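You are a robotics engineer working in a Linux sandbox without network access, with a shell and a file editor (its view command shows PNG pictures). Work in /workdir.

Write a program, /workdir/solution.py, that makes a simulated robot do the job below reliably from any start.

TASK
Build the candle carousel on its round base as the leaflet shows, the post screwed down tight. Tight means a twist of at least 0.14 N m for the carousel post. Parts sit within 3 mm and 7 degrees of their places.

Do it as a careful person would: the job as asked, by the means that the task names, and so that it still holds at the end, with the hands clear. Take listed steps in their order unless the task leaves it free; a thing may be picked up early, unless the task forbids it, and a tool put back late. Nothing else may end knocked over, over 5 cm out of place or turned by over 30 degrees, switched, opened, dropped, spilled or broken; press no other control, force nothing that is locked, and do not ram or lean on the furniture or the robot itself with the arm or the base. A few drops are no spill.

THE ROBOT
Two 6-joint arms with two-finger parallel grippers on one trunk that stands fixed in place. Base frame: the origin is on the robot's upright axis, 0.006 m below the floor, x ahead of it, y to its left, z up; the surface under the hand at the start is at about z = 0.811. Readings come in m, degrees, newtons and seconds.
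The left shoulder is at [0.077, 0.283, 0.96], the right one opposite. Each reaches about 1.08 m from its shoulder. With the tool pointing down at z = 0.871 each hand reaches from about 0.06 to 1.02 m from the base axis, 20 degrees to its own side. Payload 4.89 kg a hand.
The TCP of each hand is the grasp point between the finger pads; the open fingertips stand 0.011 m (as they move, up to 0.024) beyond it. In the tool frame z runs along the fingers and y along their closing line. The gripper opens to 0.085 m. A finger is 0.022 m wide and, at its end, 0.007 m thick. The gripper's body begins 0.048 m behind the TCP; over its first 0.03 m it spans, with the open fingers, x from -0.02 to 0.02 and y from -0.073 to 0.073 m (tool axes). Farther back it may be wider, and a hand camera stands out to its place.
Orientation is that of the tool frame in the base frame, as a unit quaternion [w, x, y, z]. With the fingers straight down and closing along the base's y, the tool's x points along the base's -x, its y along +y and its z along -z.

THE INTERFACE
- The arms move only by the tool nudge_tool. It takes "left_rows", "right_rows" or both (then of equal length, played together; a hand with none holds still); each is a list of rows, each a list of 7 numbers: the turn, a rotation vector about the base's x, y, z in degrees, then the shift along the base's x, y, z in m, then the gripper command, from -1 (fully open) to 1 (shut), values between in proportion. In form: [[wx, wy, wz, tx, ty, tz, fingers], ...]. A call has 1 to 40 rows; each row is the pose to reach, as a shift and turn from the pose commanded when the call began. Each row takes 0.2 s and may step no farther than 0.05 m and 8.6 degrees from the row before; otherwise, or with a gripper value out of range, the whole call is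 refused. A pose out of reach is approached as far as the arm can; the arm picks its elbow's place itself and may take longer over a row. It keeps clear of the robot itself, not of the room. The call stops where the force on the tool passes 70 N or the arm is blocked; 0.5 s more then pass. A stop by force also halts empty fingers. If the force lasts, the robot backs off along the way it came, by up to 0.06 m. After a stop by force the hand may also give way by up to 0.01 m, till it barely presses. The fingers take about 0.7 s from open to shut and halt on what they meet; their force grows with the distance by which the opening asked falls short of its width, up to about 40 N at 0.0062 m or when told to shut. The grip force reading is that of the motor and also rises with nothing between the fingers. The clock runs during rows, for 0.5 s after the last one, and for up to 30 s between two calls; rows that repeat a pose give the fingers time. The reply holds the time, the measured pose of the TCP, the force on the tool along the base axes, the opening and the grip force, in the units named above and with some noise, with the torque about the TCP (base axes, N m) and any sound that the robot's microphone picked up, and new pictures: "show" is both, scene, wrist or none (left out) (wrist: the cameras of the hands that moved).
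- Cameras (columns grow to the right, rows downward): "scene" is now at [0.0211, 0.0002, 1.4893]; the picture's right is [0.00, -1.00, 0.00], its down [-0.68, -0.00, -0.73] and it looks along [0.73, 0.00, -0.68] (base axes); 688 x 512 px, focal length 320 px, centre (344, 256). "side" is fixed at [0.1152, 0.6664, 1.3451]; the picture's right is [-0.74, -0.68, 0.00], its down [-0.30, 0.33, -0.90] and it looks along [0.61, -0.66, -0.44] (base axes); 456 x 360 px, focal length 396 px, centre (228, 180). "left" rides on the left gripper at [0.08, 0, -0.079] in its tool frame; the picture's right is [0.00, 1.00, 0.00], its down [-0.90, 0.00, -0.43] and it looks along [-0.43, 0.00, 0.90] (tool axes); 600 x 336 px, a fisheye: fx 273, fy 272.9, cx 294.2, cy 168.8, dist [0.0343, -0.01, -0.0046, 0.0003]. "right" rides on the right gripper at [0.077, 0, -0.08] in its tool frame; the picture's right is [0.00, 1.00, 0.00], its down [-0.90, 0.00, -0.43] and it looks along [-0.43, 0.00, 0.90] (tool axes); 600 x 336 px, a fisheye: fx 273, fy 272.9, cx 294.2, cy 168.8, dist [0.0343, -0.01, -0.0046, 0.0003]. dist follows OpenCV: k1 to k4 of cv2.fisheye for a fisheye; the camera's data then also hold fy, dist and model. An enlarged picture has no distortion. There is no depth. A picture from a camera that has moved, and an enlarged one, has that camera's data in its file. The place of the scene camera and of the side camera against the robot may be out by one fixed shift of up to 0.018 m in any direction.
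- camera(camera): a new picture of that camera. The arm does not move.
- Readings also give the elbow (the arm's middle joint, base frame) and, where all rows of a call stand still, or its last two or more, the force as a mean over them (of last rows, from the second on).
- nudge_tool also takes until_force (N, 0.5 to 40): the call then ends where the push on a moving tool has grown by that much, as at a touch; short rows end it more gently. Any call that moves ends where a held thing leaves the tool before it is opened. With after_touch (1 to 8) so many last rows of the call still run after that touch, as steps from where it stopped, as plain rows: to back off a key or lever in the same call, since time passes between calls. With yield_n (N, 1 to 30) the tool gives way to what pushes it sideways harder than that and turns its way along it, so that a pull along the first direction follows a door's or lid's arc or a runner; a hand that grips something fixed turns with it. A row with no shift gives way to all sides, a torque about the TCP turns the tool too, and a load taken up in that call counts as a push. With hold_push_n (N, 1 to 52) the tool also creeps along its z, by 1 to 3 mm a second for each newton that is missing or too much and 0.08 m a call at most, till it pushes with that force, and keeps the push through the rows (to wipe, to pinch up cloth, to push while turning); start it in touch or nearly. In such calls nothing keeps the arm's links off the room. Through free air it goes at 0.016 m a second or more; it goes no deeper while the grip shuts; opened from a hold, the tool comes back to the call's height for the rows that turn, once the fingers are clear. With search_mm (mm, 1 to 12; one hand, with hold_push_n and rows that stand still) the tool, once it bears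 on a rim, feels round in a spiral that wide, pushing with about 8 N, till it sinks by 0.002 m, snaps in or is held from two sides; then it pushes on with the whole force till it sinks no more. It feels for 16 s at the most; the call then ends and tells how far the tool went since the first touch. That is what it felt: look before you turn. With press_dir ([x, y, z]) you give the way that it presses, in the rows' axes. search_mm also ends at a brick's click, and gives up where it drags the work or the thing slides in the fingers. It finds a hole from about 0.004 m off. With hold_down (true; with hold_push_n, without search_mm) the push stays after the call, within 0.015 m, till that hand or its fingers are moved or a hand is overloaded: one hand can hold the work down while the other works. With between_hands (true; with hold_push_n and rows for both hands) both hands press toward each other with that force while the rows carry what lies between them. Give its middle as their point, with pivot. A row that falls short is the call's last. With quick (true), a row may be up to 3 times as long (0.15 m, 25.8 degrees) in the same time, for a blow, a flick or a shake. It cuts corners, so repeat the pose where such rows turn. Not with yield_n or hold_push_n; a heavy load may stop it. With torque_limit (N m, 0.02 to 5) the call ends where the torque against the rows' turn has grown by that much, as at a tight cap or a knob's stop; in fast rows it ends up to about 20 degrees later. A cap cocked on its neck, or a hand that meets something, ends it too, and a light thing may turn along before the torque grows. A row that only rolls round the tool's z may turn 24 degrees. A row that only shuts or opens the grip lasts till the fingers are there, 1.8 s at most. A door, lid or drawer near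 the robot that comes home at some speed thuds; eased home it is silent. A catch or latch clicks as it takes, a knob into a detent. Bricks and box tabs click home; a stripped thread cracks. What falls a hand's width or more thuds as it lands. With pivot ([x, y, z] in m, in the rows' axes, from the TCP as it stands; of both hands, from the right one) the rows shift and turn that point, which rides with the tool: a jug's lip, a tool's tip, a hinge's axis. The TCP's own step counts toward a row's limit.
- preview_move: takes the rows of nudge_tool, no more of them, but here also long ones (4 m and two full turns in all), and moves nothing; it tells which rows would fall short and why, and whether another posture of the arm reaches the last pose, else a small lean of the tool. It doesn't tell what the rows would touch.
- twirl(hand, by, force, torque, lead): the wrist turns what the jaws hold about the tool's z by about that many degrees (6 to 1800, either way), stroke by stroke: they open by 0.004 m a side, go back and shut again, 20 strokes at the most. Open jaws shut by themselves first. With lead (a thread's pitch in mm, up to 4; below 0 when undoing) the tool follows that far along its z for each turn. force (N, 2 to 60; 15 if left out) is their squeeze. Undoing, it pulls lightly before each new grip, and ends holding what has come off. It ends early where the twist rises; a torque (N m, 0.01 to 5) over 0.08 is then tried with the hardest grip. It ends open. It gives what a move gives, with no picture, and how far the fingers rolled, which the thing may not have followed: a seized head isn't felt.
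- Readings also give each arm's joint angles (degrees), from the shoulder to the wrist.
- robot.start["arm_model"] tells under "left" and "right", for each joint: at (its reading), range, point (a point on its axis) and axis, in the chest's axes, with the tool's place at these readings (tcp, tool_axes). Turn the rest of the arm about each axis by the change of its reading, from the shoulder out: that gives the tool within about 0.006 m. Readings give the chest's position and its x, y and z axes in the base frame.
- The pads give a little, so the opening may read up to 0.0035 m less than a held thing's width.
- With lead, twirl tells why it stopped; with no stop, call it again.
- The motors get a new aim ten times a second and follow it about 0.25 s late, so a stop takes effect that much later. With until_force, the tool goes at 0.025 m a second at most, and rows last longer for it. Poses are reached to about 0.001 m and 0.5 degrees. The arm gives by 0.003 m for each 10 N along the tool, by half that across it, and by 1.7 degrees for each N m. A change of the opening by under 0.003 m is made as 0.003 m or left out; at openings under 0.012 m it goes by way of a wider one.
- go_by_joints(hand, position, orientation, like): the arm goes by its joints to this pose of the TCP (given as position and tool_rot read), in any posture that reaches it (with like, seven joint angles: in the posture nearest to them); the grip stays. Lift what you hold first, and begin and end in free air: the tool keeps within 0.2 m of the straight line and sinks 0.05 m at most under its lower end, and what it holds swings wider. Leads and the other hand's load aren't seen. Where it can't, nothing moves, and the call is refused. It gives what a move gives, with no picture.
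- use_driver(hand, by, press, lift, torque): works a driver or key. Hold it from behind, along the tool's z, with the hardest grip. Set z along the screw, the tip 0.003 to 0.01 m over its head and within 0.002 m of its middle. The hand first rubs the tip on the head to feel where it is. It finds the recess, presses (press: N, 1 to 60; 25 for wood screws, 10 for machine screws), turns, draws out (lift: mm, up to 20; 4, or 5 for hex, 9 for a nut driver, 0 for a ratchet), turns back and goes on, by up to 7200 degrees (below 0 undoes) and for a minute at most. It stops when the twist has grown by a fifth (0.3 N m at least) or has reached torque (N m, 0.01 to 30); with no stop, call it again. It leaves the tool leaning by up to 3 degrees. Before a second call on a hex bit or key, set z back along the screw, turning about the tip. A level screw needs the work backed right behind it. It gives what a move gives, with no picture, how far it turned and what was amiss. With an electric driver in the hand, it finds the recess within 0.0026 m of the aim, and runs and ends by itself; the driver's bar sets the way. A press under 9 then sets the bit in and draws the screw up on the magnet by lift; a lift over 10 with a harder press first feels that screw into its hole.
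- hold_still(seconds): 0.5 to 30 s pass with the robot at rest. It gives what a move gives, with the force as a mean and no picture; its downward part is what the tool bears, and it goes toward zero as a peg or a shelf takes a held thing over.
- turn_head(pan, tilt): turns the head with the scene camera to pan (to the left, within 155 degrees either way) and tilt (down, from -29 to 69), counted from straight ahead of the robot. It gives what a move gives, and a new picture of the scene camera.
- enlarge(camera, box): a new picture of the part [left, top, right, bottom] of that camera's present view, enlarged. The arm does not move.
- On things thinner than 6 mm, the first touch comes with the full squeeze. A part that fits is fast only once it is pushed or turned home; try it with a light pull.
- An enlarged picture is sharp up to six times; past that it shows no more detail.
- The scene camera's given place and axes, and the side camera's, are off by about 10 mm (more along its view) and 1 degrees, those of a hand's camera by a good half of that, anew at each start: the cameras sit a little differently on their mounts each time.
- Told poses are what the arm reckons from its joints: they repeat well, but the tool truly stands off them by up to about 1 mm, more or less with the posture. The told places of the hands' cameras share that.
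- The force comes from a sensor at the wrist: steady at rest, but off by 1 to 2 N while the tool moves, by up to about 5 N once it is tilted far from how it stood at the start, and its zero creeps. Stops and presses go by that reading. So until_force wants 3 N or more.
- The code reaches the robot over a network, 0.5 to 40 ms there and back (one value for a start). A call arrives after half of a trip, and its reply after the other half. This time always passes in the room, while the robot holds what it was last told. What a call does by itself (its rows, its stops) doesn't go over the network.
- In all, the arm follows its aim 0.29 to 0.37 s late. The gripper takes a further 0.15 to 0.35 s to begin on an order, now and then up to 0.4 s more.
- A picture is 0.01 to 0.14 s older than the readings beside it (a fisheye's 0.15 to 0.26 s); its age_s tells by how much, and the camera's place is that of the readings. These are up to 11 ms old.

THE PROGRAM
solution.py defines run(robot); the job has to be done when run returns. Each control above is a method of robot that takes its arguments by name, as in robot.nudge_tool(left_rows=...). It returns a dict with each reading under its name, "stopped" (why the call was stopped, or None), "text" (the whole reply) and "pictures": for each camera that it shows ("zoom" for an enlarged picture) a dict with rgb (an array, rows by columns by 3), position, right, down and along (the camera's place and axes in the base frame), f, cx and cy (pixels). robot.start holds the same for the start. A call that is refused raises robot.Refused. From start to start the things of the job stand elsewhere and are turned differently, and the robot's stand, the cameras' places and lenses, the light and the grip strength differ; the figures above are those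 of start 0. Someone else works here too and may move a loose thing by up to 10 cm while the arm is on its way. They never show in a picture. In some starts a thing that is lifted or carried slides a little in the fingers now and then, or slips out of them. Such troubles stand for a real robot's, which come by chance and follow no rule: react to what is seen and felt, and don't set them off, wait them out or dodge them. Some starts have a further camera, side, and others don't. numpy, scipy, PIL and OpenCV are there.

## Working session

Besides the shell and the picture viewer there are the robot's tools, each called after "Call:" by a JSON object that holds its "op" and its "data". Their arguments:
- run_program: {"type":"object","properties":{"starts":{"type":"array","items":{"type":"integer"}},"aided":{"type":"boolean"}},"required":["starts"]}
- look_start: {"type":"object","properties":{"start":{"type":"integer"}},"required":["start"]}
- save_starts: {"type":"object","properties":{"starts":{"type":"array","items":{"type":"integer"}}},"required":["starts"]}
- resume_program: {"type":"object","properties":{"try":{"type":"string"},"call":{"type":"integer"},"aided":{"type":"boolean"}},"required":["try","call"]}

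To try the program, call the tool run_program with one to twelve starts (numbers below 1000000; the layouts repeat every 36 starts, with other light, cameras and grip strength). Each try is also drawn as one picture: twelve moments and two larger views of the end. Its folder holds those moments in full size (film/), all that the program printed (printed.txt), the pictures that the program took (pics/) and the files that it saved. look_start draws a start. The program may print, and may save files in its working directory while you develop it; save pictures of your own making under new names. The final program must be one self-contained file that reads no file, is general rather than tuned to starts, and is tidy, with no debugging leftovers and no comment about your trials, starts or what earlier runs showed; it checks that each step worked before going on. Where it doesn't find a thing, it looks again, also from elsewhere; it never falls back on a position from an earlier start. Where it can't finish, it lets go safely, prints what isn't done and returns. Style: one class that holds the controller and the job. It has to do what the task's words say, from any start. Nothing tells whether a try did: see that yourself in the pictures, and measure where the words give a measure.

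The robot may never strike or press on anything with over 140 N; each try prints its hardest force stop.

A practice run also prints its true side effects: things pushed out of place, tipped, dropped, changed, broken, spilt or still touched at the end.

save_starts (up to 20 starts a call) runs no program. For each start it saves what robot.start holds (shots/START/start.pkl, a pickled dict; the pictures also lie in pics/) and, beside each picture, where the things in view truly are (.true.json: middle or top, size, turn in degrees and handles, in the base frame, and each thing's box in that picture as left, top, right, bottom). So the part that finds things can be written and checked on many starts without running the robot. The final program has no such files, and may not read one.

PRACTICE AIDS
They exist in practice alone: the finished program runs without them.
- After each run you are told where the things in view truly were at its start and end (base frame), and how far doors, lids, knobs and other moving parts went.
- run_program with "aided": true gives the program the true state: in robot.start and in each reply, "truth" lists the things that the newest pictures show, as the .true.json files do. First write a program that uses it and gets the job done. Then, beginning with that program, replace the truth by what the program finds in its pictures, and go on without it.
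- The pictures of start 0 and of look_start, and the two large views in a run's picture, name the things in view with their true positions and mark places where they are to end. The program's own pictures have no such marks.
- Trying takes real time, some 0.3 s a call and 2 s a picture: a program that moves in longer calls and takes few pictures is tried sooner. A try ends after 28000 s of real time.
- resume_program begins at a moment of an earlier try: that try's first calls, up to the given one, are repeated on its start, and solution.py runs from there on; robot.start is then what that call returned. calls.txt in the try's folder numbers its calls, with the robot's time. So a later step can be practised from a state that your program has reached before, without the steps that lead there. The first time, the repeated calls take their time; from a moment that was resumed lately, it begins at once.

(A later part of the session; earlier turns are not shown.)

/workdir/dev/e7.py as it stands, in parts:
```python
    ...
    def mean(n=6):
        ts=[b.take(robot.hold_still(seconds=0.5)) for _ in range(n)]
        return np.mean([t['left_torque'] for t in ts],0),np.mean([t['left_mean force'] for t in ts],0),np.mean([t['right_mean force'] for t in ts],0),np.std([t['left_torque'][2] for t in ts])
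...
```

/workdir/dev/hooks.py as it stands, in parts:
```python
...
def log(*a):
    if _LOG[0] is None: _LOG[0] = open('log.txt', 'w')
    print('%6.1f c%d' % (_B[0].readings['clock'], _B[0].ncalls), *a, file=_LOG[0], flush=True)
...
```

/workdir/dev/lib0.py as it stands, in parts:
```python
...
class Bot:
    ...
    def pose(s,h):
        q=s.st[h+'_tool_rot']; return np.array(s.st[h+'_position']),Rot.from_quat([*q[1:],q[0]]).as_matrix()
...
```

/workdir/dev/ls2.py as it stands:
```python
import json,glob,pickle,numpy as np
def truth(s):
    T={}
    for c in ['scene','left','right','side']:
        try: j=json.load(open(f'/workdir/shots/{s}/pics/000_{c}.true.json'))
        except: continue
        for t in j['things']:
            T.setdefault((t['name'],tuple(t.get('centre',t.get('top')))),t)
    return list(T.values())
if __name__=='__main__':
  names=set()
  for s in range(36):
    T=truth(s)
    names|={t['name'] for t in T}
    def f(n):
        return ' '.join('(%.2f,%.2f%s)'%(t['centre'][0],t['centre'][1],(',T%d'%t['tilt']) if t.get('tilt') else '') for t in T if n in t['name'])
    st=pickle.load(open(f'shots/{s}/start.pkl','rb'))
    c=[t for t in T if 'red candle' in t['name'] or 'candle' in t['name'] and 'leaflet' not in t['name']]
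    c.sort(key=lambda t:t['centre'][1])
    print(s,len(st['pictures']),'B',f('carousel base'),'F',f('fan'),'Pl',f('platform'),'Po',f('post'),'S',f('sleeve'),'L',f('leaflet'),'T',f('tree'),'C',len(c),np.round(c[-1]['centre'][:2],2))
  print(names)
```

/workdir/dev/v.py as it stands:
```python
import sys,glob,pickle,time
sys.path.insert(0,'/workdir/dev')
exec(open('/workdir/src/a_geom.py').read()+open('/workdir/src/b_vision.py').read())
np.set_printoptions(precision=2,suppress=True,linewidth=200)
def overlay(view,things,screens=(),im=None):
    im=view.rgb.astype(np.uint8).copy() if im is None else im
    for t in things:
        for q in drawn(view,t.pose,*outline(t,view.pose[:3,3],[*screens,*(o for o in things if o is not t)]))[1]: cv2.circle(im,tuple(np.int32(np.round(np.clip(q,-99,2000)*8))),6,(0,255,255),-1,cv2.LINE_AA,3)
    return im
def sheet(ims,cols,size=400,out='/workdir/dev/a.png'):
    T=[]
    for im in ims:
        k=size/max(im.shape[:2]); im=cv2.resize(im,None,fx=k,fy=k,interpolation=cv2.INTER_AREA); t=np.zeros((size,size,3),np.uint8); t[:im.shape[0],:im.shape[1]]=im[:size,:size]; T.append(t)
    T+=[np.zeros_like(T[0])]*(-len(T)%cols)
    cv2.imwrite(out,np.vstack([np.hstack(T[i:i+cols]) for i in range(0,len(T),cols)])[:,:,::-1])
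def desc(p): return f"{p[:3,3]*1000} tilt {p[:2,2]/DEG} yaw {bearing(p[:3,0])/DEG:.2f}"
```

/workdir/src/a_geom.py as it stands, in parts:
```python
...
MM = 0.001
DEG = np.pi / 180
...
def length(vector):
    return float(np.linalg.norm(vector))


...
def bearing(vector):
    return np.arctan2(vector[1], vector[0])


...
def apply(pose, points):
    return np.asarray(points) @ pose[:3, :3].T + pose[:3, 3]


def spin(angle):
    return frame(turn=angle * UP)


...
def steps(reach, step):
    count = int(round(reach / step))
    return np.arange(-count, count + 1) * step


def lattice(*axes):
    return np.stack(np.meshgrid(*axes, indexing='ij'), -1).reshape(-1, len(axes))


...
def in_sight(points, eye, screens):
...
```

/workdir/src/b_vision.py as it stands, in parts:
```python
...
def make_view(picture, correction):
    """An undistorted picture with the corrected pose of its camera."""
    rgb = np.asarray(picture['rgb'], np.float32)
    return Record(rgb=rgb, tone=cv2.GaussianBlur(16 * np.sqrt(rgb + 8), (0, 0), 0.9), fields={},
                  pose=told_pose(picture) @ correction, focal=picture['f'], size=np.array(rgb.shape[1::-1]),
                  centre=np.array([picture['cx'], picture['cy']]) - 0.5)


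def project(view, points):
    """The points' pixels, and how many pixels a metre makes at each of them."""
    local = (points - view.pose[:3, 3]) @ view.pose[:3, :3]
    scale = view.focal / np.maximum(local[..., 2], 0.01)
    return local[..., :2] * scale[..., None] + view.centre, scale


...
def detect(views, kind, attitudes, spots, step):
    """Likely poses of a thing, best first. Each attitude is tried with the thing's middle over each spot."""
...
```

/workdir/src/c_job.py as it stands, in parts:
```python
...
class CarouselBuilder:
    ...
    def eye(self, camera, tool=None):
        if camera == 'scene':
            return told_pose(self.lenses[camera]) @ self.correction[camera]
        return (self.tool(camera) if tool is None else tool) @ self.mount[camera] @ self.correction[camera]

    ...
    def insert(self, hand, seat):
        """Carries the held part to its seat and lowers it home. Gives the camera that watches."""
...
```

View /workdir/dev/a.png

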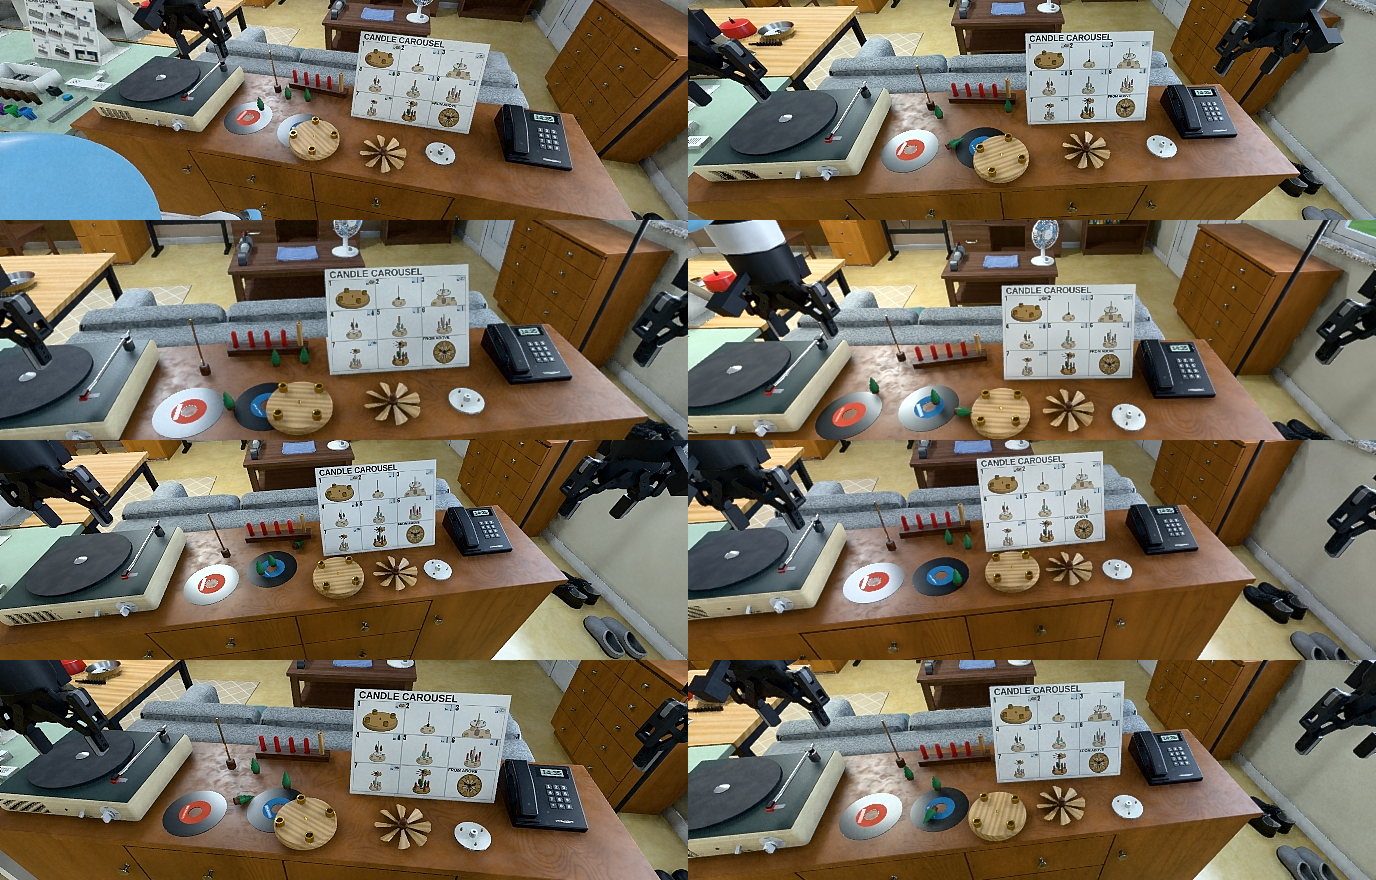

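```bash
cd /workdir && cat > dev/f1.py <<'E'
exec(open('/workdir/dev/v.py').read())
from ls2 import truth
TABLE_NEAR, TABLE_FAR = np.array([0.40, -0.62]), np.array([1.04, 0.72])
rows=[]
for s in (2,3,6,13,14,16,19,33):
    L=pickle.load(open(f'runs/007_start{s}/log.pkl','rb'))
    view=make_view(L[0]['pic'],np.eye(4))
    z=[t for t in truth(s) if t['name']=='carousel fan wheel'][0]['foot_top_z'][0]
    spots = lattice(*(np.arange(a - 0.1, b + 0.1, 8*MM) for a, b in zip(TABLE_NEAR, TABLE_FAR)), [z])
    im=view.rgb.astype(np.uint8).copy(); out=[]; known=[]
    for kind in ('leaflet','record player','phone'):
        t=time.time()
        f=detect([view],kind,[spin(t) for t in steps(30*DEG,3*DEG)],spots,8*MM)
        f=[g for g in f if in_sight(apply(g.pose, np.vstack(list(g.shape.paint.values()))),view.pose[:3,3],known).mean()>.55]
        if f:
            g=f[0]; known.append(g); nx=[h.score for h in f if length((h.pose-g.pose)[:3,3])>0.08][:1]
            out.append(f"{kind[:4]} {g.score:.2f} next {nx[0] if nx else 0:.2f} y{bearing(g.pose[:3,0])/DEG:.0f} {time.time()-t:.1f}s")
            overlay(view,[g],im=im)
            for lo,hi in g.shape.boxes[:2]:
                P=project(view,apply(g.pose,lattice(*zip(lo,hi))))[0]
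                cv2.polylines(im,[cv2.convexHull(P.astype(np.int32))],True,(255,0,255))
        else: out.append(kind+' none')
    print(s,*out,sep=' | ')
    rows.append(im[130:350])
cv2.imwrite('dev/a.png',np.vstack([np.hstack(rows[i:i+2]) for i in range(0,8,2)])[:,:,::-1])
E
python dev/f1.py
```

```text
2 | leaf 0.75 next 0.39 y0 1.5s | reco 0.76 next 0.47 y0 0.5s | phon 0.63 next 0.46 y0 0.4s
3 | leaf 0.69 next 0.30 y-3 1.5s | reco 0.64 next 0.41 y-3 0.6s | phon 0.49 next 0.49 y-3 0.6s
6 | leaf 0.83 next 0.37 y3 1.3s | reco 0.61 next 0.37 y6 0.5s | phon 0.57 next 0.34 y-3 0.5s
13 | leaf 0.73 next 0.31 y6 1.5s | reco 0.75 next 0.47 y6 0.5s | phon 0.59 next 0.45 y0 0.4s
14 | leaf 0.73 next 0.31 y6 1.5s | reco 0.58 next 0.33 y6 0.5s | phon 0.52 next 0.33 y6 0.5s
16 | leaf 0.49 next 0.29 y12 1.2s | reco 0.68 next 0.40 y12 0.6s | phon 0.62 next 0.43 y3 0.4s
19 | leaf 0.85 next 0.37 y-3 1.3s | reco 0.72 next 0.37 y-3 0.5s | phon 0.60 next 0.46 y-3 0.6s
33 | leaf 0.85 next 0.33 y12 1.5s | reco 0.62 next 0.35 y12 0.6s | phon 0.52 next 0.34 y3 0.4s
```

View /workdir/dev/a.png

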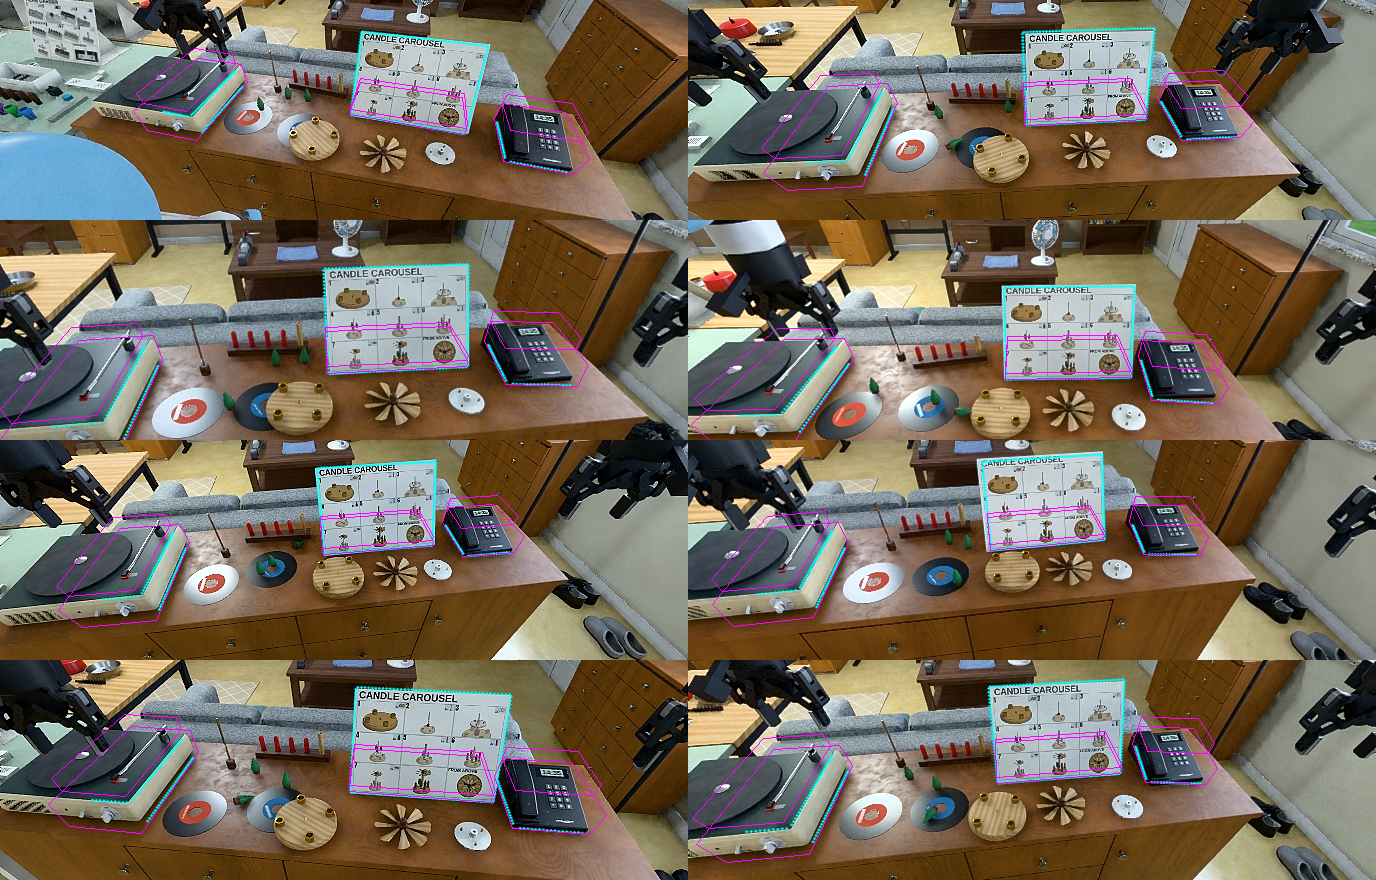

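```bash
cd /workdir && cat dev/off.py; python - <<E
import sys; sys.path.insert(0,'/workdir/dev')
from ls2 import truth
for s in range(36):
    for t in truth(s):
        if t.get('tilt',0)>3 and 'leaflet' not in t['name'] and 'hands' not in t['name']: print(s,t['name'][-8:],t['centre'],t['size'],t['yaw'],t['tilt'])
E
```

```text
"""offline modelling tools"""
import sys; sys.path.insert(0,'/workdir/dev')
from lib0 import *
from scipy.optimize import least_squares
def X(v):
    T=np.eye(4); T[:3,:3]=rotv(np.array(v[3:6],float)); T[:3,3]=v[:3]; return T
def camT(p):
    T=np.eye(4); T[:3,:3]=Rot.from_matrix(np.column_stack([p['right'],p['down'],p['along']])).as_matrix(); T[:3,3]=p['position']; return T
def ap(T,P): return P@T[:3,:3].T+T[:3,3]
def pr(p,C,P):
    c=(P-C[:3,3])@C[:3,:3]; return c[:,:2]/c[:,2:]*p['f']+[p['cx']-.5,p['cy']-.5]
def outline(shape,eye,nring=40,nseg=6):
    P=[];Tn=[]
    for s in shape:
        if 'seg' in s:
            a,b=np.array(s['seg'])/1000; t=np.linspace(.15,.85,nseg)[:,None]; P.append(a+(b-a)*t); Tn.append(np.tile(unit(b-a),(nseg,1))); continue
        o=np.array([*s.get('at',(0,0)),0])/1000; e=eye-o; D=np.hypot(e[0],e[1]); az=np.arctan2(e[1],e[0])
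        pf=np.array(s['prof'],float)/1000
        for (r0,z0),(r1,z1) in zip(pf[:-1],pf[1:]):
            if z1==z0: continue
            k=(r1-r0)/(z1-z0); c=np.clip((r0+k*(e[2]-z0))/D,-1,1)
            for sg in(-1,1):
                a=az+sg*np.arccos(c); t=np.linspace(.15,.85,nseg); r=r0+(r1-r0)*t
                P.append(o+np.c_[r*np.cos(a),r*np.sin(a),z0+(z1-z0)*t]+(abs(c)==1)*np.array([1,1,0])); Tn.append(np.tile(unit([k*np.cos(a),k*np.sin(a),1]),(nseg,1)))
        for r,z in np.array(s.get('rings',np.zeros((0,2))),float)/1000:
            a=np.arange(s.get('n',nring))*2*np.pi/s.get('n',nring)
            P.append(o+np.c_[r*np.cos(a),r*np.sin(a),z+0*a]); Tn.append(np.c_[-np.sin(a),np.cos(a),0*a])
    return np.vstack(P),np.vstack(Tn)
def hidden(shape,P,eye,eps=1.5e-4):
    h=np.zeros(len(P),bool); d=eye-P
    for s in shape:
        if 'seg' in s: continue
        o=np.array([*s.get('at',(0,0)),0])/1000; p=P-o; pf=np.array(s['prof'],float)/1000
        for (r0,z0),(r1,z1) in zip(pf[:-1],pf[1:]):
            if z1-z0<1e-9: continue
            k=(r1-r0)/(z1-z0)
            ta=(z0+eps/3-p[:,2])/d[:,2]; tb=(z1-eps/3-p[:,2])/d[:,2]
            lo=np.maximum(np.minimum(ta,tb),0); hi=np.minimum(np.maximum(ta,tb),1)
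            ra=r0+k*(p[:,2]-z0)-eps; rb=k*d[:,2]
            A=d[:,0]**2+d[:,1]**2-rb**2; B=p[:,0]*d[:,0]+p[:,1]*d[:,1]-ra*rb; Cc=p[:,0]**2+p[:,1]**2-ra**2
            for t in(lo,hi,np.clip(-B/A,lo,hi)): h|=(hi>lo)&(A*t*t+2*B*t+Cc<0)
    return h
def prep(e):
    if 'img' not in e:
        e['img']=cv2.GaussianBlur(np.sqrt(e['pic']['rgb'].astype(np.float32)+8)*16,(0,0),1.0); e['C']=camT(e['pic'])
def profiles(img,u,n,L):
    d=np.arange(-L-1,L+2); t=n[:,::-1]*[1,-1]; S=0
    for k in(-2,0,2):
        q=(u[:,None]+n[:,None]*d[None,:,None]+k*t[:,None]).astype(np.float32)
        S=S+cv2.remap(img,q[...,0],q[...,1],cv2.INTER_LINEAR,borderMode=cv2.BORDER_REPLICATE)/3
    return np.linalg.norm(S[:,2:]-S[:,:-2],axis=2)
def pts(e,C,shape,T,**kw):
    eye=ap(np.linalg.inv(T),C[:3,3][None])[0]; P,Tn=outline(shape,eye,**kw)
    u=pr(e['pic'],C,ap(T,P)); t=pr(e['pic'],C,ap(T,P+Tn*1e-5))-u; t/=np.linalg.norm(t,axis=1)[:,None]+1e-12
    return P,eye,u,t[:,::-1]*[1,-1]
def vis(e,shape,P,eye,u,zmin=-1):
    H,W=e['pic']['rgb'].shape[:2]
    return ~hidden(shape,P,eye)&(u[:,0]>3)&(u[:,1]>3)&(u[:,0]<W-4)&(u[:,1]<H-4)&(P[:,2]>zmin)
def measure(e,C,shape,T,L,zmin=-1,**kw):
    P,eye,u,n=pts(e,C,shape,T,**kw); ok=vis(e,shape,P,eye,u,zmin); i=np.where(ok)[0]
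    g=profiles(e['img'],u[i],n[i],L+1); w=np.minimum(g,40+g*.05)*np.exp(-.5*(np.arange(-L-1,L+2)/L)**2)
    pk=(g[:,1:-1]>=g[:,2:])&(g[:,1:-1]>=g[:,:-2]); j=np.argmax(w[:,1:-1]*pk,1)+1; r=np.arange(len(i))
    a,b,c=g[r,j-1],g[r,j],g[r,j+1]; d=j-L-1+.5*(a-c)/np.minimum(a-2*b+c,-1e-6); good=pk.any(1)&(b>8)
    return i[good],(u[i]+n[i]*d[:,None])[good],n[i][good]
def shift(e,C,shape,T,L,zmin=-1,**kw):
    P,eye,u,n=pts(e,C,shape,T,**kw); ok=vis(e,shape,P,eye,u,zmin); u=u[ok]/3; n=n[ok]
    im=cv2.GaussianBlur(cv2.resize(e['img'],None,fx=1/3,fy=1/3,interpolation=cv2.INTER_AREA),(0,0),1); L//=3
    gx=np.pad(cv2.Sobel(im,-1,1,0)/4,((L,L+1),(L,L+1),(0,0))); gy=np.pad(cv2.Sobel(im,-1,0,1)/4,((L,L+1),(L,L+1),(0,0))); m=np.sqrt((gx**2+gy**2).sum(2,keepdims=True))+15; gx/=m; gy/=m; S=0
    for (x,y),(a,b) in zip(np.int32(u),n): S=S+((gx[y:y+2*L+1,x:x+2*L+1]*a+gy[y:y+2*L+1,x:x+2*L+1]*b)**2).sum(2)
    y,x=np.unravel_index(S.argmax(),S.shape); z=(T[:3,3]-C[:3,3])@C[:3,2]
    return C[:3,:2]@np.array([x-L,y-L])*3*z/e['pic']['f']
def draw(e,C,shape,T,zmin=-1,**kw):
    P,eye,u,n=pts(e,C,shape,T,**kw); ok=vis(e,shape,P,eye,u,zmin); im=e['pic']['rgb'].copy()
    for q in u[ok]: cv2.circle(im,tuple(np.int32(np.round(q*8))),8,(0,255,255),-1,cv2.LINE_AA,3)
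    return im
def sheet(ims,out,cols=3,s=600):
    ims=[cv2.resize(i,(s,s),interpolation=cv2.INTER_AREA) for i in ims]
    while len(ims)%cols: ims.append(ims[0]*0)
    cv2.imwrite(out,np.vstack([np.hstack(ims[i:i+cols]) for i in range(0,len(ims),cols)])[:,:,::-1])
3 fir tree [0.599, 0.183, 0.824] [0.027, 0.027, 0.06] -149.0 89
4 fir tree [0.707, 0.353, 0.846] [0.027, 0.027, 0.06] 56.0 7
5 fir tree [0.667, 0.432, 0.842] [0.027, 0.027, 0.06] -127.0 9
6 fir tree [0.68, 0.295, 0.846] [0.027, 0.027, 0.06] -129.0 6
7 fir tree [0.728, 0.356, 0.846] [0.027, 0.027, 0.06] -61.0 10
9 fir tree [0.574, 0.35, 0.842] [0.027, 0.027, 0.06] 171.0 8
9 fir tree [0.581, 0.534, 0.842] [0.027, 0.027, 0.06] -86.0 9
11 fir tree [0.582, 0.08, 0.834] [0.027, 0.027, 0.06] 135.0 9
13 fir tree [0.534, 0.258, 0.832] [0.027, 0.027, 0.06] -10.0 71
13 fir tree [0.605, 0.564, 0.843] [0.027, 0.027, 0.06] -123.0 6
14 fir tree [0.77, 0.154, 0.811] [0.027, 0.027, 0.06] 94.0 102
14 fir tree [0.667, 0.237, 0.831] [0.027, 0.027, 0.06] 129.0 10
15 fir tree [0.588, 0.12, 0.829] [0.027, 0.027, 0.06] 133.0 12
17 fir tree [0.638, 0.425, 0.83] [0.027, 0.027, 0.06] 29.0 11
19 fir tree [0.729, 0.223, 0.843] [0.027, 0.027, 0.06] 116.0 7
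19 fir tree [0.658, 0.335, 0.824] [0.027, 0.027, 0.06] 22.0 102
28 fir tree [0.775, 0.391, 0.841] [0.027, 0.027, 0.06] -100.0 11
33 fir tree [0.49, 0.344, 0.827] [0.027, 0.027, 0.06] -121.0 102
```

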